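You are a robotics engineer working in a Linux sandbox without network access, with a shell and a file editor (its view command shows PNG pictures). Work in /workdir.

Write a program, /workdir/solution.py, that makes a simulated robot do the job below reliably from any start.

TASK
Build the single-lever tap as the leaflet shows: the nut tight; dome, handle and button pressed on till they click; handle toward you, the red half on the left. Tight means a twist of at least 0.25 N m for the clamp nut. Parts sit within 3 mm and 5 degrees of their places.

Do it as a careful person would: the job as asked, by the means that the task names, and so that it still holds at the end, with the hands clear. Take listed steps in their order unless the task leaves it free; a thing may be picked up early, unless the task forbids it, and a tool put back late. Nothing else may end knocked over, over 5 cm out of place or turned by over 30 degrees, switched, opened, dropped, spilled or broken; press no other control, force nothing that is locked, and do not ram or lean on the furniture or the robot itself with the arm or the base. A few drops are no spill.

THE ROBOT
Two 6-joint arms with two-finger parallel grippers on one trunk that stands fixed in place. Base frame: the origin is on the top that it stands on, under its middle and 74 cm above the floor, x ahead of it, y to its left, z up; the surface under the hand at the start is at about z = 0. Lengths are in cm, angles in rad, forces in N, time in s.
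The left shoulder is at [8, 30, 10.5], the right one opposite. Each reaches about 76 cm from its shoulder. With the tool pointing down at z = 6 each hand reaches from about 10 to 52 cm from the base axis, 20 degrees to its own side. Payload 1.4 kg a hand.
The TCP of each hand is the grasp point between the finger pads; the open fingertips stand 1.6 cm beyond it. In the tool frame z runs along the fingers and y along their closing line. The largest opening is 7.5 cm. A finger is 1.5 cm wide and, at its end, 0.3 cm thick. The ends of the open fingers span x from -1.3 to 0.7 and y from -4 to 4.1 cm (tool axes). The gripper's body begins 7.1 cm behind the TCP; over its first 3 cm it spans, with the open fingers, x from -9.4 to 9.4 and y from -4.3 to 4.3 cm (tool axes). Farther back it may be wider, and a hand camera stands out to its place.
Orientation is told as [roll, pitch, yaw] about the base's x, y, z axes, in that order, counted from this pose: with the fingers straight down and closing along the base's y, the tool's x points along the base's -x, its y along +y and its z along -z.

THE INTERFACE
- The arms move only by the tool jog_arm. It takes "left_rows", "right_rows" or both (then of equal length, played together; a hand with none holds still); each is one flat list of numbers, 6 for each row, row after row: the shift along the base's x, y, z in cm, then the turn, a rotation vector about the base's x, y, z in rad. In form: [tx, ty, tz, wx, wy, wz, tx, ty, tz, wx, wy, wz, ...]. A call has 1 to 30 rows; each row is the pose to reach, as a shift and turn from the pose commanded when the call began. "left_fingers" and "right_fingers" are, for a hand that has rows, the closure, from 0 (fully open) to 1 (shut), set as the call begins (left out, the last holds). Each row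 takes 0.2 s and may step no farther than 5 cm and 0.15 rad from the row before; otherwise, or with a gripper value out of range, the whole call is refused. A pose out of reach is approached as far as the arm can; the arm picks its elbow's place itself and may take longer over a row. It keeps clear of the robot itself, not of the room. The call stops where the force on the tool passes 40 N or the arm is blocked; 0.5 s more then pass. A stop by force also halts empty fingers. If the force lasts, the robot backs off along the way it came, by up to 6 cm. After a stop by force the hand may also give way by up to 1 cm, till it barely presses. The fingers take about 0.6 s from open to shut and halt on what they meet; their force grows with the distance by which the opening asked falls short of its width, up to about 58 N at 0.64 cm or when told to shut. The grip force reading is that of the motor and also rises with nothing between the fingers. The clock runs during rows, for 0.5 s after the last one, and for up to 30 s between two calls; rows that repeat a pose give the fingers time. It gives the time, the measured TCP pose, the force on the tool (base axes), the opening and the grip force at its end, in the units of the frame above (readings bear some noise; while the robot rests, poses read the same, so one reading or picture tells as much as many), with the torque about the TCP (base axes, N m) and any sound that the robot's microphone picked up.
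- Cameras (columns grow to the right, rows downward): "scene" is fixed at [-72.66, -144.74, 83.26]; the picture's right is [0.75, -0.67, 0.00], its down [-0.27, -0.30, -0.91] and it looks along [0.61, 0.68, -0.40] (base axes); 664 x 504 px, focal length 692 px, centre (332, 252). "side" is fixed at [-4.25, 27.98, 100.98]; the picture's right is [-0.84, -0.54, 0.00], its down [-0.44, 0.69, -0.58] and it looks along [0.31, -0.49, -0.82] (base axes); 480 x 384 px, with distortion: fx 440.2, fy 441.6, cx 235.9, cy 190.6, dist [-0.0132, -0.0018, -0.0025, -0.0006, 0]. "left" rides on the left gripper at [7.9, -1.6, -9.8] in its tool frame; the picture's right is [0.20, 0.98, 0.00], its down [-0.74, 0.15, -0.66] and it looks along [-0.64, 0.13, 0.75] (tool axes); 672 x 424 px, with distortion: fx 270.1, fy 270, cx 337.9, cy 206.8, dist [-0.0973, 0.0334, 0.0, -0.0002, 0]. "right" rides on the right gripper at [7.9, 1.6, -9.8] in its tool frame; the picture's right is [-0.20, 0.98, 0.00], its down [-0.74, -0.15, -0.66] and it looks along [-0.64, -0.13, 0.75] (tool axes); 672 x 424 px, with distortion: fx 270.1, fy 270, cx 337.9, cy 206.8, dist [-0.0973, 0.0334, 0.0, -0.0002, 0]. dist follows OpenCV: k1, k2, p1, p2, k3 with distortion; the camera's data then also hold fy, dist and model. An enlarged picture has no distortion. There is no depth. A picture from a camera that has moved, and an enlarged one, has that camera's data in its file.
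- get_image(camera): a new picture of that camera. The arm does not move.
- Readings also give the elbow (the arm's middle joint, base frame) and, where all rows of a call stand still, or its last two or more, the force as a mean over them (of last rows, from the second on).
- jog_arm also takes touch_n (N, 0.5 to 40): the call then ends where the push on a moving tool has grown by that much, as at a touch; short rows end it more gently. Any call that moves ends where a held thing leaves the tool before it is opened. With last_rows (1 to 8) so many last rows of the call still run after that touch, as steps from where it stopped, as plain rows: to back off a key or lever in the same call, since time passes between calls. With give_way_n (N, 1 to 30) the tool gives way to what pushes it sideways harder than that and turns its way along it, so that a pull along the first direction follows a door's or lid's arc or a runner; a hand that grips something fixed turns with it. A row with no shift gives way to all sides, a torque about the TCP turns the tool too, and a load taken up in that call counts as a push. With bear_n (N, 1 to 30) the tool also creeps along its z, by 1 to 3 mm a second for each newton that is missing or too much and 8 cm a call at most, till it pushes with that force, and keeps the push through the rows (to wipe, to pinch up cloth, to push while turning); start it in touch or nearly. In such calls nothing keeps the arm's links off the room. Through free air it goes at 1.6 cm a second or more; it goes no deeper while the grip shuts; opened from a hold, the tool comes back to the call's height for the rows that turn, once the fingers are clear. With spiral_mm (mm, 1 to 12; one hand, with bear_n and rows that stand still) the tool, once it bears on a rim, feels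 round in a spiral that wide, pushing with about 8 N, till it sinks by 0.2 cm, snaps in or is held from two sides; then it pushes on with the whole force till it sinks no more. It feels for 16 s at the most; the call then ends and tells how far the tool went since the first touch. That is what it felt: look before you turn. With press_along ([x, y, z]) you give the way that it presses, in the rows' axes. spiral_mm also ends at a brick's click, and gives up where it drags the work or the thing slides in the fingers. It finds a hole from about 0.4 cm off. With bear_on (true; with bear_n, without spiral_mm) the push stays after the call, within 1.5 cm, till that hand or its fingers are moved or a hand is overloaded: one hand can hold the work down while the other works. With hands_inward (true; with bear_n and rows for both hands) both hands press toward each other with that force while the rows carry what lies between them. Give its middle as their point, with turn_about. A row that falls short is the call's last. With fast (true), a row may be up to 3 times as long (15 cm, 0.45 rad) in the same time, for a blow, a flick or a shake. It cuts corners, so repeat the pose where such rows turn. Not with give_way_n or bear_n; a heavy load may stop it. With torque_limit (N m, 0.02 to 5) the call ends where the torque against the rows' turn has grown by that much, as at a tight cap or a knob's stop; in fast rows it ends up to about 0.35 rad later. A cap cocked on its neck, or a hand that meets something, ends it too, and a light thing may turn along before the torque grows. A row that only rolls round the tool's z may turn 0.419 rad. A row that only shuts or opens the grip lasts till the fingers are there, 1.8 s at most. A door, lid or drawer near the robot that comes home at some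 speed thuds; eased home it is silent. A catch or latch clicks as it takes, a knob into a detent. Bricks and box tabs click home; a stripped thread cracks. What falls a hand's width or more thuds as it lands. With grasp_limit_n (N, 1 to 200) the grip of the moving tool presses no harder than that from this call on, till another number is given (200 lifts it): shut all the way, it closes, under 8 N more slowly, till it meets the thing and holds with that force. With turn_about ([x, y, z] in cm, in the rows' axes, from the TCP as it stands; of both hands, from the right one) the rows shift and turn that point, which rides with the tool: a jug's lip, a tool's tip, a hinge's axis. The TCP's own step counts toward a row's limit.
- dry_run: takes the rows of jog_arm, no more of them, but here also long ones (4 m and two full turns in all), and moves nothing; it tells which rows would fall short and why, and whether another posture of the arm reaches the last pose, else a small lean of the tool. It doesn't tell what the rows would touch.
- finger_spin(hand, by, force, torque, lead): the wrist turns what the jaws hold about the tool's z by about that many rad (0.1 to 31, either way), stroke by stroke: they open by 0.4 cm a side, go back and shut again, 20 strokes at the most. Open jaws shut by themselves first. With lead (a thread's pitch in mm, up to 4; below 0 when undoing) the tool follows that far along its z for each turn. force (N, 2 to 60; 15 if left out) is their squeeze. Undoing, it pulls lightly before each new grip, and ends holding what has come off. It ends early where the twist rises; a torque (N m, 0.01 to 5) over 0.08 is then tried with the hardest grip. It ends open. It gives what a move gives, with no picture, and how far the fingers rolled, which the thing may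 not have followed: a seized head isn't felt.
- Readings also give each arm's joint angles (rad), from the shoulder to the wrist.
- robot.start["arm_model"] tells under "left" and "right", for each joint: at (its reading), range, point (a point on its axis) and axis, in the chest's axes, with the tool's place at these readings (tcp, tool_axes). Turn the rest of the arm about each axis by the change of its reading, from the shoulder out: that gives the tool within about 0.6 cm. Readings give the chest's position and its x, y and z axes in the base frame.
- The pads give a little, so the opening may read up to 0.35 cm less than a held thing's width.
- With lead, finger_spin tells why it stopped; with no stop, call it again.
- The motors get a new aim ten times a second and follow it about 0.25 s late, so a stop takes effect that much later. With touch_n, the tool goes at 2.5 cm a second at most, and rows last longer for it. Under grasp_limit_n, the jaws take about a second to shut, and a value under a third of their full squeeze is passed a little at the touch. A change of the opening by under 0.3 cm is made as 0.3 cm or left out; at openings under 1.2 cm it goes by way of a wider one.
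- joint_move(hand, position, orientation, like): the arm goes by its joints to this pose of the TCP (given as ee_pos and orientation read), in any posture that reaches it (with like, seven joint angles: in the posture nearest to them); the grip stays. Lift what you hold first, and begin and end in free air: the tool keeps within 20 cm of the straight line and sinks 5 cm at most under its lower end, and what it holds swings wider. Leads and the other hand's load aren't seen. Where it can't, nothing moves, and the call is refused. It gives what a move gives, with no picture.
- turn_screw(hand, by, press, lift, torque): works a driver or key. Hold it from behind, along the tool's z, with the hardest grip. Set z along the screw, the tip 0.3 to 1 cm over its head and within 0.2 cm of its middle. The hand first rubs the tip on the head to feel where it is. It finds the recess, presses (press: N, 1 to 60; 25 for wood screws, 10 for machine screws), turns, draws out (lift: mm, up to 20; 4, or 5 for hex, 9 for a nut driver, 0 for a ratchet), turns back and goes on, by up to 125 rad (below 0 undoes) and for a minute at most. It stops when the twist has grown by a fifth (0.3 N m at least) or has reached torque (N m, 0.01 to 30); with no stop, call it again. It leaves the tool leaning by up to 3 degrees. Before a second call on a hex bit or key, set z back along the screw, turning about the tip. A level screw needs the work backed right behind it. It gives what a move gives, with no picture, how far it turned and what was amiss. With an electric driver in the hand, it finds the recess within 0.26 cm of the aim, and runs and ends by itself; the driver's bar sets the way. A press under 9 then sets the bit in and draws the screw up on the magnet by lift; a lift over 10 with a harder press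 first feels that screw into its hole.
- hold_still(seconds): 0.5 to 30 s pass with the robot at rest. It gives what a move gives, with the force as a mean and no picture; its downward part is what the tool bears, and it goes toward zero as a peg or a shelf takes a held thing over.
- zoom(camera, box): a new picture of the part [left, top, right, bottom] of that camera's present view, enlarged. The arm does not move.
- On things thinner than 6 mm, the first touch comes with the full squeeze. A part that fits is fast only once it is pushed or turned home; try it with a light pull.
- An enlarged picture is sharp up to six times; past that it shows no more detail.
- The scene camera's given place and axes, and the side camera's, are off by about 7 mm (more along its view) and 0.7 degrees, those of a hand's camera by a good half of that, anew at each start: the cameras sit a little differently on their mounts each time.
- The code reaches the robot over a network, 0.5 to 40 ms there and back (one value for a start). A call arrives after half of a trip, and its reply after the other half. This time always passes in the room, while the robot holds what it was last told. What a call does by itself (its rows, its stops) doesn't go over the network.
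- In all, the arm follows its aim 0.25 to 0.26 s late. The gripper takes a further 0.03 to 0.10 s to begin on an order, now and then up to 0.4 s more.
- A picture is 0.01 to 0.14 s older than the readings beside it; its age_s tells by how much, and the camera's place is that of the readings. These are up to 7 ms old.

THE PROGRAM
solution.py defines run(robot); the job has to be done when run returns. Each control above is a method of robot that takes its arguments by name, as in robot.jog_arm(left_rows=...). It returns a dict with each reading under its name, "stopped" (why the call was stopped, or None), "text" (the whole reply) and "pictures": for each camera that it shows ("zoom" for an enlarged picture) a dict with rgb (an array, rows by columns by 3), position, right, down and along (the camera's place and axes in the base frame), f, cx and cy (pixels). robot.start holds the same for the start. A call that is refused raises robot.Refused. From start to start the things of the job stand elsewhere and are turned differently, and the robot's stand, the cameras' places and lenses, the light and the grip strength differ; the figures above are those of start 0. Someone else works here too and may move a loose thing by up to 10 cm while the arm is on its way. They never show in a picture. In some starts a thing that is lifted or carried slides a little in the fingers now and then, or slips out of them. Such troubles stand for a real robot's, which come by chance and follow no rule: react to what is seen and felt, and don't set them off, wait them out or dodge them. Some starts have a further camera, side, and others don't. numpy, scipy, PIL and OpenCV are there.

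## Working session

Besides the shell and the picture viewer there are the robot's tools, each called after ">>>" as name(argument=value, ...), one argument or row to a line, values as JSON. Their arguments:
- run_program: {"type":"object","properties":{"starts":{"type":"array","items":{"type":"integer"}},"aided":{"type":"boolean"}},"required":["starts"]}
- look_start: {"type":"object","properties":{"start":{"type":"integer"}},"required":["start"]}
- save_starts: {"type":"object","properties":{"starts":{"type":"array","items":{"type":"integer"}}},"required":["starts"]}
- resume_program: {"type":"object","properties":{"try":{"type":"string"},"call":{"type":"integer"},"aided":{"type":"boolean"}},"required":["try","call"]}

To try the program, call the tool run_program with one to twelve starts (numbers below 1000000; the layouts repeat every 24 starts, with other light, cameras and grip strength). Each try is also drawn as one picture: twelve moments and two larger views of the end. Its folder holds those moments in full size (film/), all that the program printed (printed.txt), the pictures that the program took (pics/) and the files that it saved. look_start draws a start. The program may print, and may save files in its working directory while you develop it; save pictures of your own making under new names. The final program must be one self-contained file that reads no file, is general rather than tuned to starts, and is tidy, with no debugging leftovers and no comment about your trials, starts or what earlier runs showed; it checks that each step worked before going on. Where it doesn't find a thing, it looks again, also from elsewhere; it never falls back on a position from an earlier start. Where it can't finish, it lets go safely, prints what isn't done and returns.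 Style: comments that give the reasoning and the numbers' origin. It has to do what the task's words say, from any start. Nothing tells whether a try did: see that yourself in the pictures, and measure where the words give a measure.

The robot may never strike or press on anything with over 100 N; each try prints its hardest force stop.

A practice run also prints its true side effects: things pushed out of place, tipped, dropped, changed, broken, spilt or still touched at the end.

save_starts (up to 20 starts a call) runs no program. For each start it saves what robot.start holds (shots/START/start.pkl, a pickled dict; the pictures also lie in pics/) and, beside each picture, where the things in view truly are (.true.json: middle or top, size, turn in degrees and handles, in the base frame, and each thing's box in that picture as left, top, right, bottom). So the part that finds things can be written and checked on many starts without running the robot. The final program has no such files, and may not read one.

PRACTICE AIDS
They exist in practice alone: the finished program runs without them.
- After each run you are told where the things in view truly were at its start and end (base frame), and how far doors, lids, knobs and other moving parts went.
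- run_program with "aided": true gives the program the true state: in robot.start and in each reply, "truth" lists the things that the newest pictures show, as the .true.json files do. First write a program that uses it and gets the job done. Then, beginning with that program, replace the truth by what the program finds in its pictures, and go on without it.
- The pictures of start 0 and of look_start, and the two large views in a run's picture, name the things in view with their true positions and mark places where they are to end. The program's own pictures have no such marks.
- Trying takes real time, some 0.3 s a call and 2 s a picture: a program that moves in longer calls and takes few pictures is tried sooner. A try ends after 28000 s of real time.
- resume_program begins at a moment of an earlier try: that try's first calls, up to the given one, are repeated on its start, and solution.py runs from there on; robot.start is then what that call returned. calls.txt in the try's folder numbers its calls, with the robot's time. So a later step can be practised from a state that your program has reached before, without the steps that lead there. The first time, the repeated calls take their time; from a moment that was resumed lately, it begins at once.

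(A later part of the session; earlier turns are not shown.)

```bash
cd /workdir; show(){ awk -F'[][ ]' -v a=$2 -v b=$3 '$2>=a && $2<=b' runs/037_start$1/out.txt | grep -v "steady" | cut -c1-170; }; show 66 108 200 | grep -v "fit tap\|TRUE glide ring \[[0-9.]*, [0-9.-]*, 1.8\]" | head -130
```

```text
[108 160s] gripped True 5.21 52.0 [ 0.28  0.93  1.    0.51  1.06 -0.59] [ 0.03 -0.05  0.15 -0.11 -0.47  0.02]
[110 164s]    fit glide ring score 0.68 n 375 surprise 5 [ 0.03 -0.03  0.24  2.14  0.78 -0.08]  o69
[110 164s]    fit glide ring score 0.76 n 378 surprise 1 [ 0.43 -0.71  0.11 -1.91 -1.12  0.18]  o70
[110 164s]    TRUE glide ring [63.0, 7.2, 6.7] yaw -89.0 tilt 3 [6.4, 7.1]
[110 164s] APPROACH glide ring
[112 167s]    fit glide ring score 0.77 n 374 surprise 0 [ 0.    0.    0.   -0.04  0.09  0.07]  o71
[112 167s]    TRUE glide ring [44.7, -7.1, 14.1] yaw -105.0 tilt 1 [13.8, 14.3]
[115 170s]    fit glide ring score 0.80 n 376 surprise 1 [ 0.02 -0.06 -0.01 -0.64  0.21  0.11]  o73
[115 170s]   see z 11.95 [-0.1  -0.34 -0.65 -0.22  0.03] F [0.2, -0.4, -0.4] M [0.05, 0.02, -0.05] op 5.21
[115 170s] done approach True
[115 170s]    TRUE glide ring [44.3, -7.0, 12.2] yaw -105.0 tilt 1 [11.9, 12.4]
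[115 170s] SLIDE_ON glide ring 10.3
[117 173s]    fit glide ring score 0.79 n 376 surprise 0 [-0.01 -0.02  0.01 -0.18  0.12 -0.25]  o75
[117 173s]   see z 10.68 [ 0.04  0.07  0.47  0.03 -0.1 ] F [-0.2, 0.5, -0.6] M [0.03, -0.04, 0.01] op 5.21
[119 176s]    fit glide ring score 0.78 n 374 surprise 0 [ 0.   -0.02 -0.   -0.07  0.07 -0.02]  o77
[119 176s]   see z 10.68 [0.05 0.01 0.18 0.03 0.01] F [-1.0, 0.9, -0.6] M [-0.01, 0.0, -0.02] op 5.21
[120 180s]   play to 10.20 F 4 turn 0.00: z 10.15 [-0.03  0.06  0.04 -0.1  -0.04] F [-0.8, 0.5, 2.2] M [-0.14, -0.07, -0.03] op 5.21
[121 180s]    fit glide ring score 0.76 n 373 surprise 0 [ 0.01 -0.03 -0.   -0.1   0.13  0.07]  o79
[121 180s]   see z 10.25 [ 0.04 -0.   -0.16 -0.25  0.11] F [-0.8, 0.5, 2.2] M [-0.14, -0.07, -0.03] op 5.21
[123 183s]    fit glide ring score 0.76 n 376 surprise 0 [ 0.01 -0.02  0.   -0.15  0.03  0.08]  o81
[123 183s]   see z 10.51 [-0.15  0.02 -0.02 -0.05  0.03] F [0.7, 0.0, -0.4] M [-0.01, 0.0, -0.02] op 5.21
[125 186s]    fit glide ring score 0.73 n 376 surprise 1 [ 0.01 -0.06 -0.04  0.81  0.67  0.04]  o83
[125 186s]    fit glide ring score 0.83 n 378 surprise 3 [ 0.24 -0.78 -0.1   0.3   0.91  2.11]  o84
[125 186s]   see z 10.64 [ 0.27 -0.82  0.49  0.86  2.18] F [0.6, -0.6, 0.4] M [0.06, -0.01, -0.01] op 5.21
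[127 189s]    fit glide ring score 0.84 n 384 surprise 0 [ 0.02 -0.06 -0.   -0.09  0.18  0.08]  o86
[127 189s]   see z 10.61 [ 0.14 -0.08 -0.07  0.34  0.04] F [0.7, 0.4, 0.3] M [-0.02, -0.01, -0.01] op 5.21
[129 192s]    fit glide ring score 0.85 n 382 surprise 0 [ 0.01 -0.06 -0.   -0.07  0.15  0.06]  o88
[129 192s]   see z 10.52 [-0.11  0.03 -0.   -0.09  0.02] F [0.6, -0.1, -0.4] M [0.01, 0.0, 0.01] op 5.21
[131 195s]    fit glide ring score 0.85 n 382 surprise 0 [ 0.01 -0.06 -0.   -0.09  0.18  0.05]  o90
[131 195s]   see z 10.92 [ 0.1   0.13 -0.04 -0.09 -0.05] F [0.3, -0.7, 0.5] M [0.01, -0.02, 0.0] op 5.21
[132 198s]   play to 10.15 F 4 turn 0.00: z 10.02 [-0.02  0.11 -0.09  0.33 -0.13] F [-2.8, 1.6, 2.4] M [-0.11, -0.08, -0.02] op 5.21
[133 198s]    fit glide ring score 0.85 n 384 surprise 0 [ 0.01 -0.05 -0.   -0.1   0.16  0.06]  o92
[133 198s]   see z 10.15 [-0.05  0.02 -0.37  0.12 -0.14] F [-2.8, 1.6, 2.4] M [-0.11, -0.08, -0.02] op 5.21
[135 202s]    fit glide ring score 0.85 n 383 surprise 0 [ 0.01 -0.05 -0.   -0.13  0.16 -0.02]  o94
[135 202s]   see z 10.16 [-0.07 -0.11  0.01  0.24 -0.19] F [-0.9, 0.6, -1.1] M [-0.03, -0.03, -0.03] op 5.21
[137 205s]    fit glide ring score 0.84 n 384 surprise 0 [ 0.02 -0.05 -0.   -0.13  0.13  0.16]  o96
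[137 205s]   see z 10.60 [-0.04  0.05  0.02  0.05  0.14] F [-0.6, 0.6, -0.3] M [0.02, 0.01, -0.02] op 5.21
[138 208s]   play to 10.05 F 4 turn 0.00: z 10.02 [-0.16  0.25  0.59  0.52  0.17] F [-0.6, -0.3, 4.3] M [-0.1, -0.02, -0.01] op 5.21
[139 208s]    fit glide ring score 0.86 n 384 surprise 0 [ 0.02 -0.05 -0.   -0.15  0.14  0.33]  o98
[139 208s]   see z 10.13 [-0.04  0.26  0.4   0.33  0.43] F [-0.6, -0.3, 4.3] M [-0.1, -0.02, -0.01] op 5.21
[141 212s]    fit glide ring score 0.85 n 384 surprise 0 [ 0.02 -0.05 -0.   -0.18  0.12  0.15]  o100
[141 212s]   see z 10.52 [-0.03  0.05  0.34  0.13  0.04] F [0.0, 0.4, 0.2] M [-0.03, 0.01, -0.02] op 5.21
[142 216s]   play to 10.03 F 4 turn 0.00: z 10.04 [-0.15  0.01 -0.05  0.16 -0.05] F [2.4, -1.3, 5.3] M [-0.08, 0.01, -0.03] op 5.21
[143 216s]    fit glide ring score 0.84 n 384 surprise 0 [ 0.02 -0.05 -0.   -0.18  0.12  0.33]  o102
[143 216s]   see z 10.13 [-0.    0.03 -0.17  0.02  0.17] F [2.4, -1.3, 5.3] M [-0.08, 0.01, -0.03] op 5.21
[145 219s]    fit glide ring score 0.83 n 381 surprise 0 [ 0.02 -0.06 -0.   -0.22  0.12  0.1 ]  o104
[145 219s]   see z 10.40 [-0.23 -0.07 -0.14  0.25 -0.53] F [-2.5, 1.7, -0.5] M [-0.02, -0.01, 0.02] op 5.21
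[147 222s]    fit glide ring score 0.86 n 383 surprise 0 [ 0.03 -0.05 -0.   -0.21  0.1   0.31]  o106
[147 222s]   see z 10.36 [-0.05  0.06  0.29  0.02  0.25] F [-0.4, 0.4, -0.3] M [-0.04, 0.03, 0.02] op 5.21
[149 225s]    fit glide ring score 0.85 n 382 surprise 0 [ 0.02 -0.05 -0.   -0.22  0.11  0.19]  o108
[149 225s]   see z 10.70 [-0.    0.04 -0.01 -0.01 -0.23] F [-1.3, 0.3, -0.2] M [-0.01, 0.01, 0.01] op 5.21
[150 228s]   play to 10.03 F 4 turn 0.00: z 10.02 [ 0.02 -0.1  -0.03  0.43  0.39] F [0.8, -0.4, 5.0] M [-0.09, 0.05, -0.01] op 5.21
[151 228s]    fit glide ring score 0.84 n 382 surprise 0 [ 0.02 -0.04 -0.   -0.24  0.12  0.18]  o110
[151 228s]   see z 10.13 [ 0.18 -0.03 -0.11  0.25  0.49] F [0.8, -0.4, 5.0] M [-0.09, 0.05, -0.01] op 5.21
[151 228s] SETBACK the glide ring doesn't slide on
[153 230s]    fit glide ring score 0.84 n 381 surprise 0 [ 0.03 -0.06 -0.   -0.28  0.13  0.34]  o112
[153 230s]    TRUE glide ring [44.2, -6.0, 11.6] yaw -107.0 tilt 1 [11.3, 11.8]
[153 230s] PUT_DOWN glide ring
[153 230s] place [39.98 14.01  0.28] tilt 0.10 yaw 0.52 tool lean 0.79
[155 239s]    fit glide ring score 0.80 n 380 surprise 0 [ 0.03 -0.01 -0.   -0.2  -0.11  0.33]  o113
[155 239s]    TRUE glide ring [38.6, 14.5, 5.8] yaw -63.0 tilt 4 [5.3, 6.3]
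[160 253s] LET_GO glide ring [40.29 13.76  0.07]
[162 256s] plan glide ring right cost 3.4 final lean 0.48 open 7.3 at [40.31 13.76] target [ 0.    0.    2.9  -1.83]
[162 256s] plan glide ring left cost 3.4 final lean 0.60 open 7.3 at [40.31 13.76] target [ 0.   -0.    2.9  -1.31]
[163 260s] view glide ring left [35.69 14.11 14.72] lean 0.35
[164 260s]    offers spout ['0.60/0.64 off 2']
[165 260s]    fit spout score 0.78 n 290 surprise 1 [-0.62  0.04  0.09  0.11  2.46 -1.8 ] col 0.64 share 0.96 EX q 0.76 range 35 off 0.9 yaw -2 o114
[165 260s] SCAN left [0.52 0.09 1.63 1.07 1.71 0.33] missing [] o115
[166 260s]    fit glide ring score 0.96 n 907 surprise 7 [-1.24  0.65 -0.12 -0.19  0.18 -7.72] LOCATE o116
[166 260s] located glide ring off 1.40 [39.08 14.46 -0.03]
[166 260s]    TRUE glide ring [39.0, 14.5, 0.2] yaw -63.0 tilt 0 [0.0, 0.4]
[166 260s] plan glide ring right cost 3.4 final lean 0.60 open 7.3 at [39.08 14.46] target [ 0.    0.    2.9  -1.57]
[168 271s] view glide ring right [34.72  7.5  13.33] lean 0.59
[169 271s] SCAN right [ 0.93  0.37  1.4   0.71  1.55 -0.  ] missing [] o117
[170 271s]    fit glide ring score 0.84 n 723 surprise 0 [ 0.01  0.01 -0.02  0.1  -0.01 -1.71] LOCATE o118
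[170 271s] located glide ring off 0.12 [39.09 14.46 -0.  ]
[170 271s]    TRUE glide ring [39.0, 14.5, 0.2] yaw -63.0 tilt 0 [0.0, 0.4]
[170 271s] plan glide ring left cost 3.4 final lean 0.60 open 7.3 at [39.09 14.46] target [ 0.    0.    2.9  -1.57]
[170 271s] GRIP glide ring left cost 3.4 final lean 0.60 open 7.3 at [39.09 14.46] target [ 0.    0.    2.9  -1.57]
[174 283s]    fit glide ring score 0.88 n 705 surprise 1 [ 0.14 -0.05 -0.03 -0.17 -0.15 -0.51] LOCATE o119
[174 283s] located glide ring off 0.13 [39.22 14.42 -0.  ]
[174 283s]    TRUE glide ring [39.0, 14.5, 0.2] yaw -63.0 tilt 0 [0.0, 0.4]
[179 296s] SETBACK the fingers didn't shut on the glide ring
[179 296s] plan glide ring right cost 3.6 final lean 0.60 open 7.3 at [39.22 14.42] target [ 0.    0.    2.9  -1.57]
[179 296s] plan glide ring right cost 3.6 final lean 0.48 open 7.3 at [39.22 14.42] target [-0.    0.    2.9  -1.57]
[181 306s] view glide ring right [32.93  8.98 13.6 ] lean 0.59
[182 306s]    offers glide ring ['0.56/0.56 off 21']
[183 306s]    fit glide ring score 0.94 n 677 surprise 0 [ 0.   -0.01 -0.02  0.06 -0.02 -0.35] col 0.56 share 1.00 EX q 0.79 range 29 off 21.0 yaw 170 o120
[183 306s] SCAN right [1.03 0.4  1.34 0.79 1.77 0.33] missing [] o121
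[184 306s]    fit glide ring score 0.93 n 671 surprise 0 [-0.   -0.   -0.02  0.06 -0.03  0.48] LOCATE o122
[184 306s] located glide ring off 0.03 [42.46 13.35 -0.01]
[184 306s]    TRUE glide ring [42.3, 13.4, 0.2] yaw 9.0 tilt 0 [0.0, 0.4]
[184 306s] plan glide ring right cost 3.4 final lean 0.60 open 7.3 at [42.46 13.35] target [ 0.    0.    2.9  -1.57]
[184 306s] GRIP glide ring right cost 3.4 final lean 0.60 open 7.3 at [42.46 13.35] target [ 0.    0.    2.9  -1.57]
[187 312s]    fit glide ring score 0.78 n 701 surprise 0 [ 0.14 -0.04  0.04  0.1  -0.13  1.16] LOCATE o123
[187 312s] located glide ring off 0.13 [42.58 13.3   0.  ]
[187 312s]    TRUE glide ring [42.3, 13.4, 0.2] yaw 9.0 tilt 0 [0.0, 0.4]
[194 330s] gripped True 5.21 52.3 [0.93 0.79 1.2  0.51 1.76 0.31] [ 0.04  0.02  0.13  0.28 -0.05  0.18]
[196 334s]    fit glide ring score 0.66 n 470 surprise 3 [ 0.14  0.07  0.1   0.32  0.63 -0.05]  o124
[196 334s]    fit glide ring score 0.65 n 473 surprise 1 [ 0.17  0.08  0.1   0.37  0.52 -0.3 ]  o125
[196 334s]    TRUE glide ring [42.2, 13.2, 4.7] yaw 3.0 tilt 1 [4.5, 4.9]
[196 334s] APPROACH glide ring
[198 337s]    fit glide ring score 0.61 n 475 surprise 4 [ 0.16  0.08  0.1   0.52  0.56 -0.17]  o126
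[198 337s]    fit glide ring score 0.61 n 471 surprise 2 [ 0.2   0.09  0.08  0.49  0.45 -0.1 ]  o127
[198 337s]    TRUE glide ring [44.7, -6.8, 14.2] yaw 2.0 tilt 0 [14.0, 14.4]
```

```bash
cd /workdir; python tools/ov.py 037 2 1.0 66:69 66:70 66:83 66:84 66:124 51:47; grep -n "glide\|def pieces_of" -A2 src/c_parts.py | head -60
```

```text
20:def pieces_of(kind, n):
21-    """The pieces of one thing, with n sides to a circle."""
22-    if kind == "base ring":
--
24:    if kind == "glide ring":
25-        return [washer(2.15, 2.765, 0.41, 0.08, 0.05, WHITE, n)]
26-    if kind == "spout":
```

View /tmp/m.png

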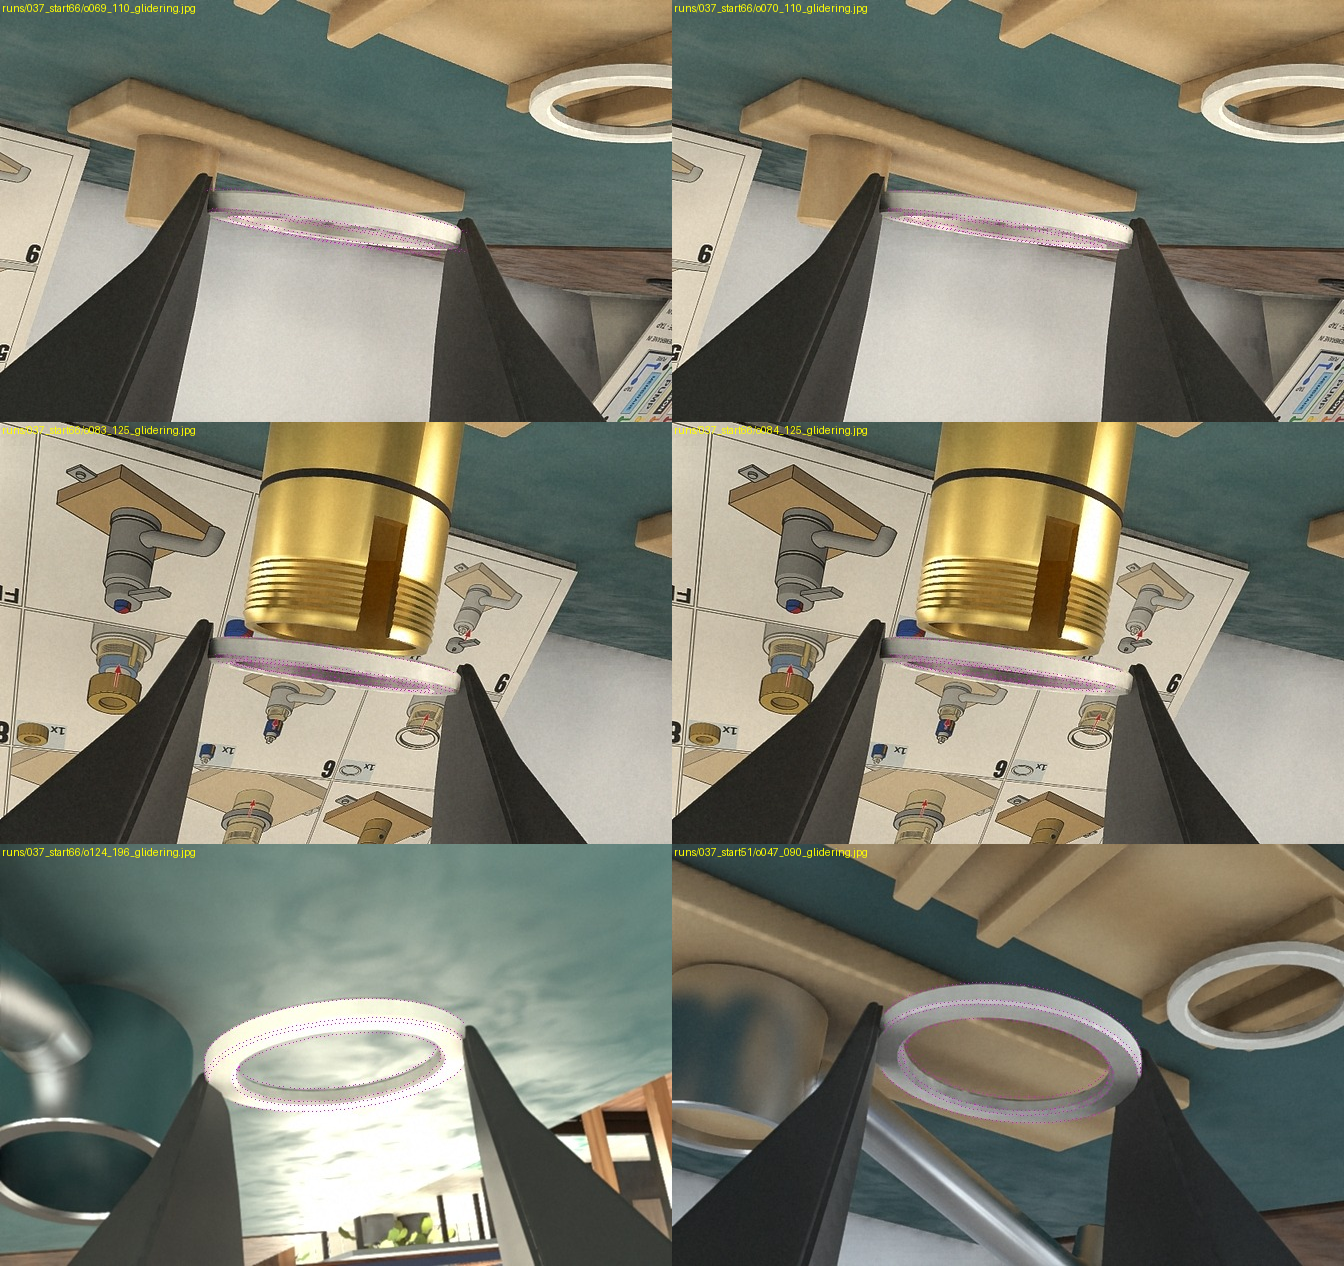

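```bash
cd /workdir; python - <<'EOF'
import cv2,glob,numpy as np
ims=[]
for o in (69,70,83,84):
    f=glob.glob(f'runs/037_start66/o{o:03d}_*')[0]; im=cv2.imread(f)[165:285,185:495]
    ims.append(cv2.resize(im,None,fx=3,fy=3,interpolation=cv2.INTER_NEAREST))
cv2.imwrite('/tmp/m.png',np.vstack(ims))
EOF
grep -n "GRIP glide" runs/037_start66/out.txt | cut -c1-150; sed -n 1,140p src/h_plan.py
```

```text
154:[100 141s] GRIP glide ring left cost 2.5 final lean 0.82 open 7.3 at [62.64  7.46] target [ 0.    0.    2.9  -1.83]
288:[170 271s] GRIP glide ring left cost 3.4 final lean 0.60 open 7.3 at [39.09 14.46] target [ 0.    0.    2.9  -1.57]
308:[184 306s] GRIP glide ring right cost 3.4 final lean 0.60 open 7.3 at [42.46 13.35] target [ 0.    0.    2.9  -1.57]
470:[284 535s] GRIP glide ring left cost 8.7 final lean 0.95 open 7.3 at [71.49  8.64] target [ 0.    0.    8.14 -1.83]
# ------------------------------------------------------------ choosing grasps
class Part:
    """How a kind of part is held and how it goes on.

    width: across the grip. lows: heights over its underside for the fingertips' lowest corner.
    top: upper end of the gripped wall. entry: height of its underside over the table where the
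    close fit begins. keyed: whether its turn matters. click: the push (N) at which it snaps home.
    """

    def __init__(self, width, lows, top, entry, keyed=False, click=0):
        self.width, self.lows, self.top, self.entry, self.keyed, self.click = width, lows, top, entry, keyed, click


PARTS = {
    "base ring": Part(5.8, (0.15,), 1.04, BODY_TOP),
    "glide ring": Part(5.5, (-0.3, 0.02), 0.36, BODY_TOP),
    "spout": Part(5.5, (2.0,), 4.7, BODY_TOP, keyed=True),
    "cartridge": Part(3.48, (2.62,), 3.4, BODY_TOP, keyed=True),
    "nut": Part(4.8, (0.7,), 2.55, 11.4),
    "dome": Part(5.5, (1.0,), 2.9, 11.9, click=25),
    "handle": Part(4.5, (0.35,), 1.7, 14.0, keyed=True, click=20),
    "button": Part(2.0, (0.15,), 0.9, 15.2, keyed=True, click=8),
}


class Step:
    """A part's kind, the height of its underside when it is home, and the height to which it is led.

    A part that is screwed or clicks is `secured` once that has been felt or heard. The `whim` grows
    with each setback, and adds so much chance to the costs that other ways get tried.
    """

    def __init__(self, kind, seat, halt):
        self.kind, self.seat, self.halt, self.part = kind, seat, halt, PARTS[kind]
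        self.thing, self.secured, self.whim = None, kind != "nut" and not self.part.click, 0.0

    def home(self, yaw=0.0):
        """The part's pose on the tap. The spout hangs in its play by the weight of its tube."""
        droop = pose(rot([0, 0.031, 0]), (-0.07, 0, 0)) if self.kind == "spout" else np.eye(4)
        return flat_pose(0, 0, self.seat, yaw) @ droop


# The leaflet's order. The rings slide the last bit by themselves, where the palm would meet the
# body's top or the fingertips the part below. The nut stops at its thread, the last three at their catches.
STEPS = [("base ring", 1.8, 3.0), ("glide ring", 2.9, 3.25), ("spout", 3.35, 3.3), ("glide ring", 8.14, 8.5),
         ("cartridge", 8.0, 8.0), ("nut", 9.2, 9.65), ("dome", 8.62, 8.8), ("handle", 12.7, 12.85),
         ("button", 14.7, 14.8)]
# With this lean the wrist's centre is right over the fingertips: a push then hardly bends the wrist.
BEST_LEAN = 0.24
LEANS = (-0.3, -0.15, 0.0, 0.12, BEST_LEAN, 0.36, 0.48, 0.6, 0.72, 0.82, 0.91, 0.95)
HOVER = 5.0
# The fingers come this much wider than the part; the second figure is for where things stand close.
SPARES = (1.8, 0.9)
# With a ring any lower than this, the palm comes near the body's top.
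LOWEST = 3.4
# What it costs to put a part down and take it anew, on the scale of pose_cost.
REGRASP = 2.0


def pad_grasp(point, R, depth):
    """The tool pose that puts the pads, `depth` behind the fingertips, on a point."""
    return pose(R, np.array(point) - R @ [0.05, 0, TIP - depth])


class Grasps:
    """The ways to hold a kind of part: tool poses in its axes, widths and costs.

    Those of one `style` differ only by a turn about the part's axis. Those of style -1 serve only
    to move the part about: to fetch it out of a corner, to stand it up or to swivel it.
    """

    def __init__(self, kind):
        part, rows, around = PARTS[kind], [], np.arange(24) * math.pi / 12
        for style, (low, lean) in enumerate(itertools.product(part.lows, LEANS)):
            depth = min(0.7, (part.top - low) / 2)
            # A fingertip is 1.06 cm wide, so its lower corner hangs by half of that times the lean.
            height = low + depth * math.cos(lean) + 0.53 * abs(math.sin(lean))
            if height < part.top + 0.25:
                cost = (2.5 + 0.4 * part.click) * (lean - BEST_LEAN) ** 2 + 1.5 * (low != part.lows[0])
                rows += [(pad_grasp((0, 0, height), tool_pose(UP, a, lean)[:3, :3], depth), part.width, style, cost)
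                         for a in around]
        if len(SOLIDS[kind]) > 1:
            free = Space(SOLIDS[kind][1:]).clearance(carried(np.array([r[0] for r in rows]), hand_balls(part.width)))
            rows = [row for row, clear in zip(rows, free) if clear > 0.3]
        if kind not in ("spout", "glide ring"):
            # From all round, for when it has fallen over.
            for lean, a in itertools.product(np.arange(-16, 16) * math.pi / 16, around):
                point = (0, 0, part.top / 2 + math.copysign(0.22, math.cos(lean)))
                rows.append((pad_grasp(point, tool_pose(UP, a, lean)[:3, :3], min(0.5, 0.3 * part.top)),
                             part.width, -1, 0.6))
        if kind.endswith("ring"):
            # By the wall, which takes the least room. A flat finger in the bore adds 0.2 cm to its width.
            wall, depth = part.width / 2 - 1.95, 0.3 * part.top
            for side, lean, a in itertools.product((1, -1), (0, BEST_LEAN, 0.48), around):
                point = rot(a * UP) @ (0, side * (part.width - wall) / 2, 0.15 + depth + 0.53 * math.sin(lean))
                rows.append((pad_grasp(point, tool_pose(UP, a, lean)[:3, :3], depth), wall, -1, 0.4))
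        if kind == "spout":
            # Across the tube: from above, aslant, and from a side for when it lies.
            # The farther from the centre of weight, the worse.
            ways = [(0, lean) for lean in (0, 0.3, 0.6, 0.9, 1.2)] + [
                (side * about, lean) for side in (1, -1) for about in (0.6, 0.8, 1.0, 1.3, 1.57, 1.85, 2.15, 2.45)
                for lean in (-0.3, 0, 0.3, 0.6, 0.85)]
            for x, heading, (about, lean) in itertools.product((6.0, 7.5, 9.0, 11.0, 13.0), (0, math.pi), ways):
                R = TUBE_AXES @ rot([about, 0, 0]) @ tool_pose(UP, heading, lean)[:3, :3]
                point = (x, 0, 2.25 + 0.49 * (x - 3.81))
                rows.append((pad_grasp(point, R, 0.6 - 0.3 * abs(lean) * (about != 0)), 2.1, -1, 0.4 * (x - 5)))
        if kind == "handle":
            # Across the lever: its width, or its thickness for when it lies on a side.
            for x, heading, lean, side in itertools.product((4.2, 6.5), (0, math.pi), LEANS[::2], (0, 1, -1)):
                R = rot([side * math.pi / 2, 0, 0]) @ tool_pose(UP, heading, lean)[:3, :3]
                rows.append((LEVER @ pad_grasp((x, 0, 0), R, 0.5), 0.69 if side else 1.75, -1, 0.4 * (x - 3)))
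        own = Space(SOLIDS[kind])
        rows = [row for row in rows
                if row[2] >= 0 or own.clearance(carried(row[0], hand_balls(row[1] + SPARES[1]))) > 0.25]
        self.G, self.width, self.style, self.cost = (np.array(column) for column in zip(*rows))


grasps_of = functools.cache(Grasps)


def over(arm, T, height):
    """Tool poses (..., 4, 4) raised by a height. Far out, the arm can rise only on an arc round its shoulder."""
    out, T = (T[..., :3, 3] - np.append(arm.kin.base, 0)) * (1, 1, 0), T.copy()
    T[..., :3, 3] += height * (UP - 0.25 * unit(out) * (np.linalg.norm(out, axis=-1, keepdims=True) > 62))
    return T


def pose_cost(arm, way, balls, space):
    """How hard it is for the tool to pass the poses along the first axis of `way`; inf if it can't."""
    way = np.asarray(way)
    cost, ok = np.full(way.shape[1:-2], np.inf), way[0, ..., 2, 2] < -0.4
    q, margin = arm.reach(way[:, ok])
    # The tremor and the wind-up for a push need about 0.04 rad of each joint's range.
    cost[ok] = np.where(margin > 0.04, 0.1 / np.maximum(margin, 0.04) + 0.12 * q[..., 5] ** 2, np.inf).max(0)
    q, ok = q[:, np.isfinite(cost[ok])], np.isfinite(cost)
    # The balls hold about 0.2 cm of spare; to use that up is the last resort.
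    gaps = np.min([room(arm, angles, balls, space) for angles in q], 0) if ok.any() else 0
    cost[ok] += np.where(gaps > -0.2, 0.25 / np.maximum(gaps, 0.18) + 25 * np.maximum(0.18 - gaps, 0), np.inf)
    return cost
```

View /tmp/m.png

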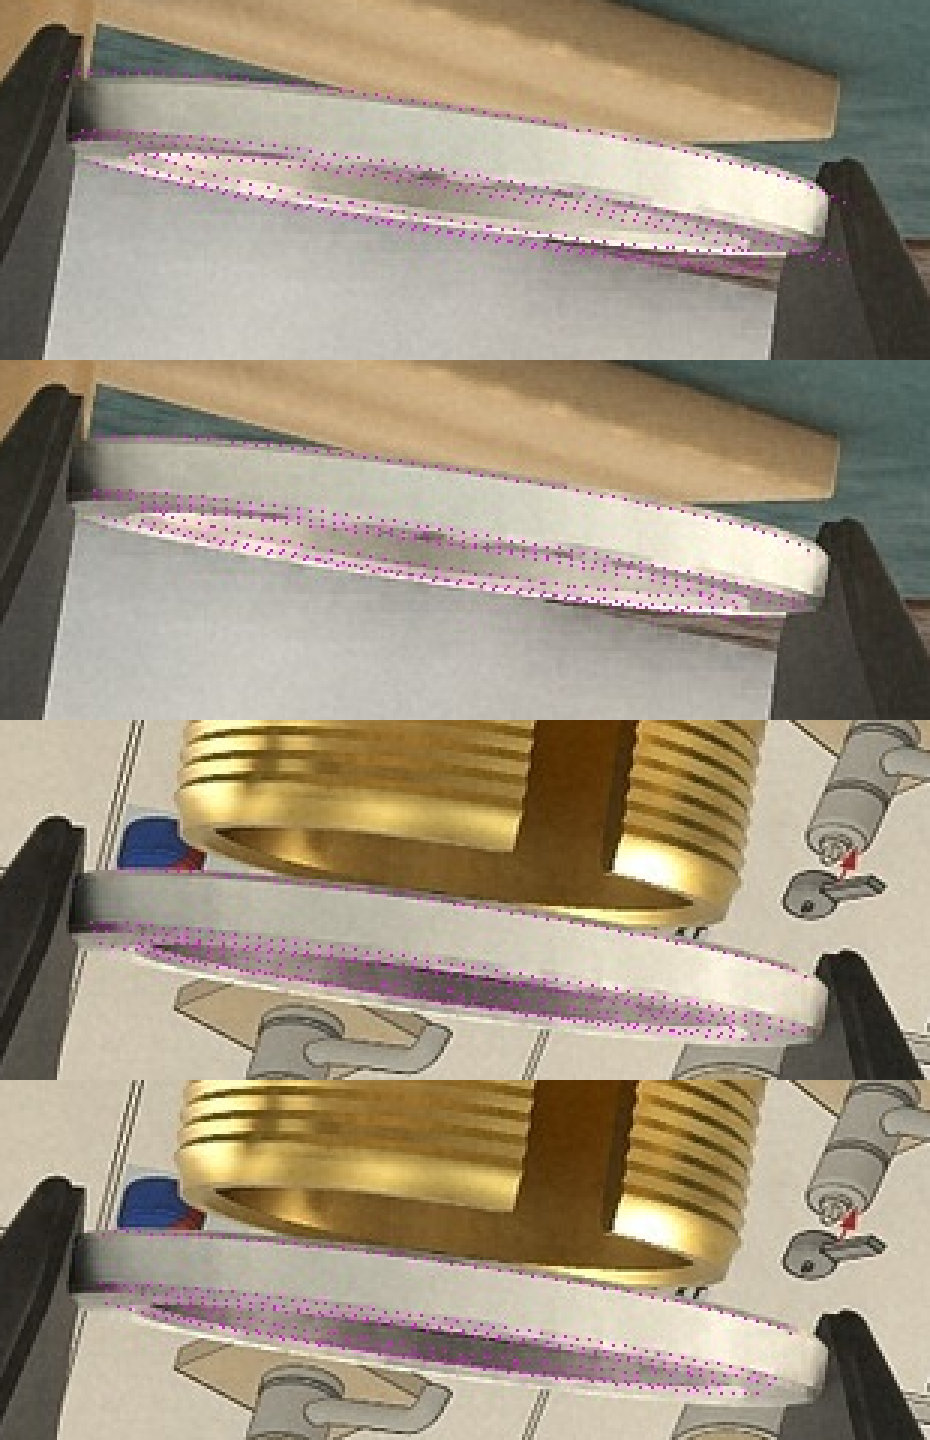

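```bash
cd /workdir; show(){ awk -F'[][ ]' -v a=$2 -v b=$3 '$2>=a && $2<=b' runs/037_start$1/out.txt | cut -c1-170; }; show 79 44 135 | grep -v "fit tap\|offers" | head -120; for s in 57 66; do echo; grep -n "plan base\|located base\|TRUE base\|SETBACK the base" runs/037_start$s/out.txt | head -8| cut -c1-150; done;  grep -n "plan cart\|located cart\|TRUE tap cart\|SETBACK the cart" runs/037_start50/out.txt | head -9| cut -c1-150; grep -n "plan butt\|located butt\|TRUE red\|SETBACK the butt" runs/037_start79/out.txt | head -9| cut -c1-150
```

```text
[44 43s]    fit glide ring score 0.89 n 718 surprise 1 [ 0.02 -0.06 -0.11  0.16 -0.07  0.8 ] col 0.73 share 1.00 EX q 0.85 range 36 off 0.3 yaw 38 o33
[44 43s] SCAN left [ 1.2  -0.29  1.89  1.48  1.57  0.01] missing ['base ring', 'ribbed board'] o34
[47 48s]    fit ribbed board score 0.73 n 351 surprise 4 [ 0.04  0.03 -0.22 -0.56 -0.14 -0.11] col 0.72 share 0.80 EX q 0.80 range 32 off 0.0 yaw -180 o35
[48 48s]    fit ribbed board score 0.71 n 344 surprise 7 [-2.31  1.79 -0.19 -0.41 -0.06 -0.07] col 0.72 share 0.80 EX q 0.76 range 31 off 0.0 yaw -180 o36
[48 48s] SCAN right [ 1.49 -0.29  1.89  1.49  1.57 -0.01] missing ['base ring'] o37
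[48 48s] CHECKPOINT p1 call 48
[48 48s] CAL [ 37.14 -20.13   3.92] [ 0.25 -0.05 -0.18 -1.59 -1.29 -5.06] [ 0.15 -0.2  -0.01 -6.22  2.25  2.7 ]
[48 48s] ===== advance base ring
[48 48s] plan base ring right cost inf final lean 0.30 open 7.5 at [ 71.35 -53.82] target [0.  0.  1.8 0. ]
[48 48s] plan base ring right cost inf final lean 0.30 open 7.5 at [ 71.35 -53.82] target [0.  0.  1.8 0. ]
[50 58s] view base ring right [ 57.15 -46.7   10.01] lean 0.59
[51 58s] SCAN right [-0.31  0.77  0.92  0.91  1.58  0.01] missing ['base ring'] o38
[52 58s]    fit base ring score 0.00 n 0 surprise 0 [0. 0. 0. 0. 0. 0.] LOCATE o39
[52 58s] SETBACK the base ring isn't where it was
[52 58s] SURVEY ['base ring']
[54 63s] SCAN right [-0.6  -0.43  1.78  1.46  1.57  0.  ] missing ['base ring'] o40
[56 65s] SCAN right [-0.6  -0.29  1.88  1.49  1.57 -0.  ] missing ['base ring'] o41
[58 68s] SCAN right [-0.89 -0.43  1.78  1.47  1.58  0.01] missing ['base ring'] o42
[60 70s] SCAN right [-0.9  -0.29  1.89  1.48  1.57  0.  ] missing ['base ring'] o43
[62 73s] SCAN right [-0.3  -0.44  1.79  1.46  1.57  0.  ] missing ['base ring'] o44
[64 76s] SCAN right [ 0.3  -0.44  1.79  1.47  1.57 -0.01] missing ['base ring'] o45
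[67 79s]    fit base ring score 0.65 n 447 surprise 2 [ 1.67 -0.77  0.01 -0.11  0.04 -1.15] col 0.60 share 1.00 EX q 0.55 range 26 off 26.2 yaw -41 o46
[67 79s] SCAN right [ 0.3  -0.29  1.89  1.49  1.57  0.  ] missing ['base ring'] o47
[67 79s] plan base ring right cost 3.2 final lean 0.72 open 7.5 at [ 25.8  -27.33] target [ 0.    0.    1.8  -0.52]
[67 79s] plan base ring right cost 3.4 final lean 0.91 open 7.5 at [ 25.8  -27.33] target [ 0.   -0.    1.8  -1.31]
[68 83s] view base ring right [ 20.84 -24.96  17.37] lean 0.35
[69 83s] SCAN right [ 0.35 -0.46  1.97  1.46  1.79  0.77] missing ['base ring'] o48
[70 83s]    fit base ring score 0.52 n 413 surprise 0 [ 0.22  0.44 -0.   -0.03  0.01  2.38] LOCATE o49
[70 83s] located base ring off 0.47 [ 26.02 -26.91   2.9 ]
[70 83s]    TRUE base ring [2.3, -15.7, 0.6] yaw -159.0 tilt 0 [0.0, 1.1]
[70 83s] plan base ring right cost 3.3 final lean 0.82 open 7.5 at [ 26.02 -26.91] target [-0.    0.    1.8  -0.79]
[70 83s] GRIP base ring right cost 3.3 final lean 0.82 open 7.5 at [ 26.02 -26.91] target [-0.    0.    1.8  -0.79]
[72 92s]   steady [-0.02 -0.04 -0.01 -0.02  0.1  -0.07]
[73 92s]    fit base ring score 0.59 n 404 surprise 6 [-1.97  0.3   0.    0.08  0.    0.61] LOCATE o50
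[73 92s] located base ring off 1.88 [ 24.15 -26.65   2.9 ]
[73 92s]    TRUE base ring [2.3, -15.7, 0.6] yaw -159.0 tilt 0 [0.0, 1.1]
[73 92s] gripped False 7.46 0.1 [-0.68 -0.12  2.42  1.15  0.83  1.19] 
[73 92s] plan base ring right cost 3.2 final lean 0.82 open 7.5 at [ 24.15 -26.65] target [-0.    0.    1.8  -0.79]
[74 96s] view base ring right [ 18.62 -26.1   17.3 ] lean 0.34
[75 96s] SCAN right [ 0.29 -0.59  2.04  1.44  1.68  0.39] missing ['base ring'] o51
[76 96s]    fit base ring score 0.58 n 479 surprise 1 [-0.06 -0.04 -0.03  0.21 -0.09 -1.52] LOCATE o52
[76 96s] located base ring off 0.11 [ 24.08 -26.69   2.9 ]
[76 96s]    TRUE base ring [2.3, -15.7, 0.6] yaw -159.0 tilt 0 [0.0, 1.1]
[76 96s] plan base ring right cost 3.0 final lean 0.82 open 7.5 at [ 24.08 -26.69] target [-0.    0.    1.8  -0.79]
[76 96s] GRIP base ring right cost 3.0 final lean 0.82 open 7.5 at [ 24.08 -26.69] target [-0.    0.    1.8  -0.79]
[78 106s]   steady [-0.03  0.09 -0.03  0.12 -0.03  0.15]
[79 106s]    fit base ring score 0.46 n 403 surprise 6 [-0.16  0.16 -0.04  0.81 -0.43  0.95] LOCATE o53
[79 106s] located base ring off 0.23 [ 23.89 -26.56   2.89]
[79 106s]    TRUE base ring [2.3, -15.7, 0.6] yaw -159.0 tilt 0 [0.0, 1.1]
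[80 109s]   steady [ 0.08  0.01 -0.07  0.33 -0.05 -0.2 ]
[81 113s]   steady [ 0.14  0.65  1.44  4.85  0.37 -2.04]
[82 114s] SETBACK the fingers met something on their way to the base ring
[82 114s] plan base ring right cost 6.0 final lean 0.91 open 7.5 at [ 23.89 -26.56] target [-0.    0.    1.8  -0.79]
[82 114s] plan base ring right cost 5.8 final lean 0.91 open 7.5 at [ 23.89 -26.56] target [-0.    0.    1.8  -0.79]
[83 127s] view base ring right [ 18.46 -25.96  17.55] lean 0.36
[84 127s] SCAN right [ 0.31 -0.6   2.04  1.44  1.69  0.39] missing ['base ring'] o54
[85 127s]    fit base ring score 0.63 n 477 surprise 2 [ 0.26 -0.06 -0.04  0.34 -0.14  0.26] LOCATE o55
[85 127s] located base ring off 0.25 [ 24.13 -26.63   2.9 ]
[85 127s]    TRUE base ring [2.3, -15.7, 0.6] yaw -159.0 tilt 0 [0.0, 1.1]
[85 127s] plan base ring right cost 6.2 final lean 0.95 open 7.5 at [ 24.13 -26.63] target [ 0.   -0.    1.8  -0.79]
[85 127s] GRIP base ring right cost 6.2 final lean 0.95 open 7.5 at [ 24.13 -26.63] target [ 0.   -0.    1.8  -0.79]
[87 139s]   steady [ 0.05 -0.02  0.02 -0.13 -0.22 -0.09]
[88 139s]    fit base ring score 0.55 n 353 surprise 1 [ 0.71  0.03 -0.01  0.08 -0.06  0.65] LOCATE o56
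[88 139s] located base ring off 0.68 [ 24.8 -26.6   2.9]
[88 139s]    TRUE base ring [2.3, -15.7, 0.6] yaw -159.0 tilt 0 [0.0, 1.1]
[89 142s]   steady [-0.01 -0.04  0.06  0.34  0.03  0.2 ]
[90 142s]    fit base ring score 0.60 n 335 surprise 1 [ 0.46 -0.17 -0.04  0.18 -0.12 -1.5 ] LOCATE o57
[90 142s] located base ring off 0.45 [ 25.23 -26.76   2.9 ]
[90 142s]    TRUE base ring [2.3, -15.7, 0.6] yaw -159.0 tilt 0 [0.0, 1.1]
[91 145s]   steady [-0.02 -0.03 -0.07 -0.29  0.22 -0.17]
[92 145s]    fit base ring score 0.62 n 339 surprise 1 [ 0.4  -0.16 -0.03  0.2  -0.11 -0.05] LOCATE o58
[92 145s] located base ring off 0.40 [ 25.61 -26.91   2.9 ]
[92 145s]    TRUE base ring [2.3, -15.7, 0.6] yaw -159.0 tilt 0 [0.0, 1.1]
[93 148s]   steady [ 0.15  0.14  0.46  0.87 -0.88 -0.11]
[94 151s]   steady [ 0.17  0.14  0.44  0.84 -0.75 -0.05]
[95 154s]   steady [ 0.14  0.16  0.4   1.   -0.59 -0.4 ]
[96 157s]   steady [ 0.94  0.81  2.93  6.32 -4.24 -1.65]
[97 159s] SETBACK the fingers met something on their way to the base ring
[97 159s] plan base ring right cost 7.2 final lean 0.95 open 7.5 at [ 25.61 -26.91] target [ 0.    0.    1.8  -1.31]
[97 159s] plan base ring right cost 7.1 final lean 0.91 open 7.5 at [ 25.61 -26.91] target [ 0.   -0.    1.8  -1.31]
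[98 170s] view base ring right [ 20.01 -25.13  16.15] lean 0.41
[99 170s] SCAN right [ 0.41 -0.54  2.07  1.41  1.86  0.83] missing ['base ring'] o59
[100 170s]    fit base ring score 0.41 n 421 surprise 14 [-1.55  2.63 -0.   -0.12  0.05  1.9 ] LOCATE o60
[100 170s] SETBACK the base ring isn't where it was
[100 170s] SURVEY ['base ring']
[102 173s] SCAN right [ 0.3  -0.37  1.99  1.42  1.59  0.01] missing ['base ring'] o61
[104 176s] SCAN right [ 0.6  -0.37  2.    1.41  1.58  0.01] missing ['base ring'] o62
[107 180s]    fit spout score 0.73 n 288 surprise 1 [-0.29  0.03  0.35 -0.42 -2.17 -0.6 ] col 0.72 share 0.69 EX q 0.69 range 31 off 2.3 yaw 2 o63
[107 180s] SCAN right [-0.32 -0.36  1.99  1.41  1.58 -0.01] missing ['base ring'] o64
[109 185s] SCAN left [ 1.2  -0.44  1.79  1.46  1.57 -0.  ] missing ['base ring'] o65
[111 188s] SCAN right [-0.92 -0.35  1.98  1.41  1.58 -0.01] missing ['base ring'] o66
[114 190s]    fit base ring score 0.95 n 338 surprise 0 [-0.02 -0.13 -0.03 -0.1  -0.09 -0.54] col 0.67 share 0.47 EX q 0.54 range 47 off 0.2 yaw -112 o67
[114 190s] SCAN left [ 1.2  -0.29  1.89  1.49  1.57 -0.  ] missing ['base ring'] o68
[116 193s] SCAN left [ 1.5  -0.29  1.89  1.49  1.57  0.  ] missing ['base ring'] o69
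[116 193s] plan base ring right cost 10.0 VIA lean 0.24 open 2.8 at [  2.42 -15.52] target 
[116 193s] plan base ring right cost 10.0 VIA lean 0.24 open 1.9 at [  2.42 -15.52] target 
[117 204s] view base ring right [ 14.61 -43.86  15.48] lean 0.17
[117 204s] plan base ring right cost 9.4 VIA lean 0.24 open 2.8 at [  2.42 -15.52] target 
[117 204s] GRIP base ring right cost 9.4 VIA lean 0.24 open 2.8 at [  2.42 -15.52] target 
[119 215s]   steady [-0.59 -0.37 -1.31  0.46 -2.91 -0.66]
[120 215s]    fit base ring score 0.72 n 697 surprise 2 [-0.05  0.07  0.09  0.16 -0.45 -1.07] LOCATE o70
[120 215s] located base ring off 0.10 [  2.33 -15.48   0.01]
[120 215s]    TRUE base ring [2.3, -15.7, 0.6] yaw -159.0 tilt 0 [0.0, 1.1]
[121 218s]   steady [-0.08 -0.01  0.    0.    0.04  0.17]
[122 222s]   steady [-0.07  0.    0.08  0.04 -0.06  0.17]
[123 223s] gripped True 0.7 60.0 [ 1.74 -0.34  2.51  1.01  1.78  1.47] [-0.03 -0.01  0.06  0.03 -0.02  0.11]
[124 227s]   steady [-0.01 -0.03  0.01  0.02 -0.07 -0.23]
[125 227s]    fit base ring score 0.83 n 492 surprise 3 [ 0.09 -0.05  0.01  0.03 -0.24  0.31]  o71
[125 227s]    TRUE base ring [2.3, -15.7, 5.6] yaw -158.0 tilt 0 [5.0, 6.1]
[125 227s] PUT_DOWN base ring
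[125 227s] place [ 32. -38.   0.] tilt 0.00 yaw 0.00 tool lean 0.24
[127 236s]    fit base ring score 0.78 n 509 surprise 7 [ 0.09 -0.04 -0.19  1.27 -1.75  0.26]  o72
[127 236s]    TRUE base ring [31.9, -37.9, 5.3] yaw -160.0 tilt 2 [4.6, 5.9]
[128 240s]   steady [-0.17  0.15 -0.12  0.33  0.38  0.15]
[129 242s]   steady [ 0.09 -0.01  0.03 -0.12 -0.05 -0.02]
[130 245s]   steady [ 0.07 -0.12  0.02 -0.17  0.06 -0.02]
[131 248s]   steady [ 0.06 -0.14 -0.05 -0.09 -0.04 -0.01]
[132 251s]   steady [ 0.24 -0.05  0.21 -0.16 -0.36  0.02]
[133 253s]   steady [ 0.26 -0.1   0.69 -0.18 -0.67 -0.17]
[133 253s] LET_GO base ring [ 32.27 -38.11   0.01]

44:[30 22s] plan base ring left cost 1.2 final lean 0.36 open 7.5 at [47.32 12.73] target [ 0.    0.    1.8  -2.62]
45:[30 22s] plan base ring left cost 1.2 final lean 0.36 open 7.5 at [47.32 12.73] target [ 0.    0.    1.8  -2.62]
49:[34 31s] located base ring off 0.05 [46.61 13.28  0.01]
50:[34 31s]    TRUE base ring [46.7, 13.2, 0.6] yaw -161.0 tilt 0 [0.0, 1.1]
51:[34 31s] plan base ring left cost 1.2 final lean 0.48 open 7.5 at [46.61 13.28] target [ 0.    0.    1.8  -2.88]
55:[37 36s] SETBACK the base ring isn't where it was
66:[46 47s] plan base ring right cost 2.3 final lean 0.72 open 7.5 at [51.1 15.6] target [ 0.    0.    1.8  -2.09]
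67:[46 47s] plan base ring left cost 2.3 final lean 0.48 open 7.5 at [51.1 15.6] target [ 0.    0.    1.8  -1.83]

60:[39 32s] plan base ring left cost inf final lean 0.30 open 7.5 at [73.49  8.29] target [0.  0.  1.8 0. ]
61:[39 32s] plan base ring left cost inf final lean 0.30 open 7.5 at [73.49  8.29] target [0.  0.  1.8 0. ]
73:[48 42s] SETBACK the base ring isn't where it was
89:[65 68s] plan base ring right cost 1.7 final lean 0.36 open 7.5 at [ 43.34 -16.46] target [-0.   0.   1.8  0. ]
90:[65 68s] plan base ring right cost 1.8 final lean 0.24 open 7.5 at [ 43.34 -16.46] target [0.  0.  1.8 0. ]
97:[71 78s] located base ring off 0.11 [ 43.31 -16.48  -0.01]
98:[71 78s]    TRUE base ring [43.5, -16.3, 0.6] yaw -155.0 tilt 0 [0.0, 1.1]
99:[71 78s] plan base ring right cost 1.6 final lean 0.36 open 7.5 at [ 43.31 -16.48] target [-0.   0.   1.8  0. ]
341:[197 371s] plan cartridge right cost 4.0 VIA lean 0.60 open 5.3 at [32.32 -9.3 ] target 
342:[197 371s] plan cartridge right cost 4.0 VIA lean 0.60 open 5.3 at [32.32 -9.3 ] target 
346:[201 383s] located cartridge off 0.75 [30.1  -9.28 -0.  ]
347:[201 383s]    TRUE tap cartridge [30.0, -9.3, 3.0] yaw 42.0 tilt 0 [0.0, 6.0]
348:[201 383s] plan cartridge right cost 4.0 VIA lean 0.48 open 5.3 at [30.1  -9.28] target 
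352:[204 391s] SETBACK the cartridge isn't where it was
357:[207 394s] plan cartridge left cost 4.2 VIA lean 0.60 open 5.3 at [24.08 -8.54] target 
358:[207 394s] plan cartridge left cost 4.2 final lean 0.12 open 5.3 at [24.08 -8.54] target [ 0. -0.  8.  0.]
362:[212 408s] located cartridge off 0.11 [24.18 -8.38  0.  ]
788:[497 926s] plan button right cost 3.6 final lean 0.48 open 3.8 at [ 42.03 -32.59] target [ 0.   0.  14.7 -0. ]
789:[497 926s] plan button right cost 3.6 final lean 0.48 open 3.8 at [ 42.03 -32.59] target [ 0.   0.  14.7 -0. ]
794:[500 930s] located button off 0.04 [ 41.94 -32.52   0.01]
795:[500 930s]    TRUE red and blue button [42.0, -32.4, 0.5] yaw 75.0 tilt 0 [0.0, 1.0]
796:[500 930s] plan button right cost 3.6 final lean 0.48 open 3.8 at [ 41.94 -32.52] target [ 0.   0.  14.7 -0. ]
802:[503 936s] SETBACK the button isn't where it was
809:[507 940s] plan button right cost 6.2 final lean 0.48 open 3.8 at [ 36.83 -32.95] target [ 0.   0.  14.7  0. ]
810:[507 940s] plan button right cost 6.1 final lean 0.48 open 3.8 at [ 36.83 -32.95] target [ 0.   0.  14.7  0. ]
815:[510 953s] located button off 0.06 [ 36.84 -32.87   0.01]
```

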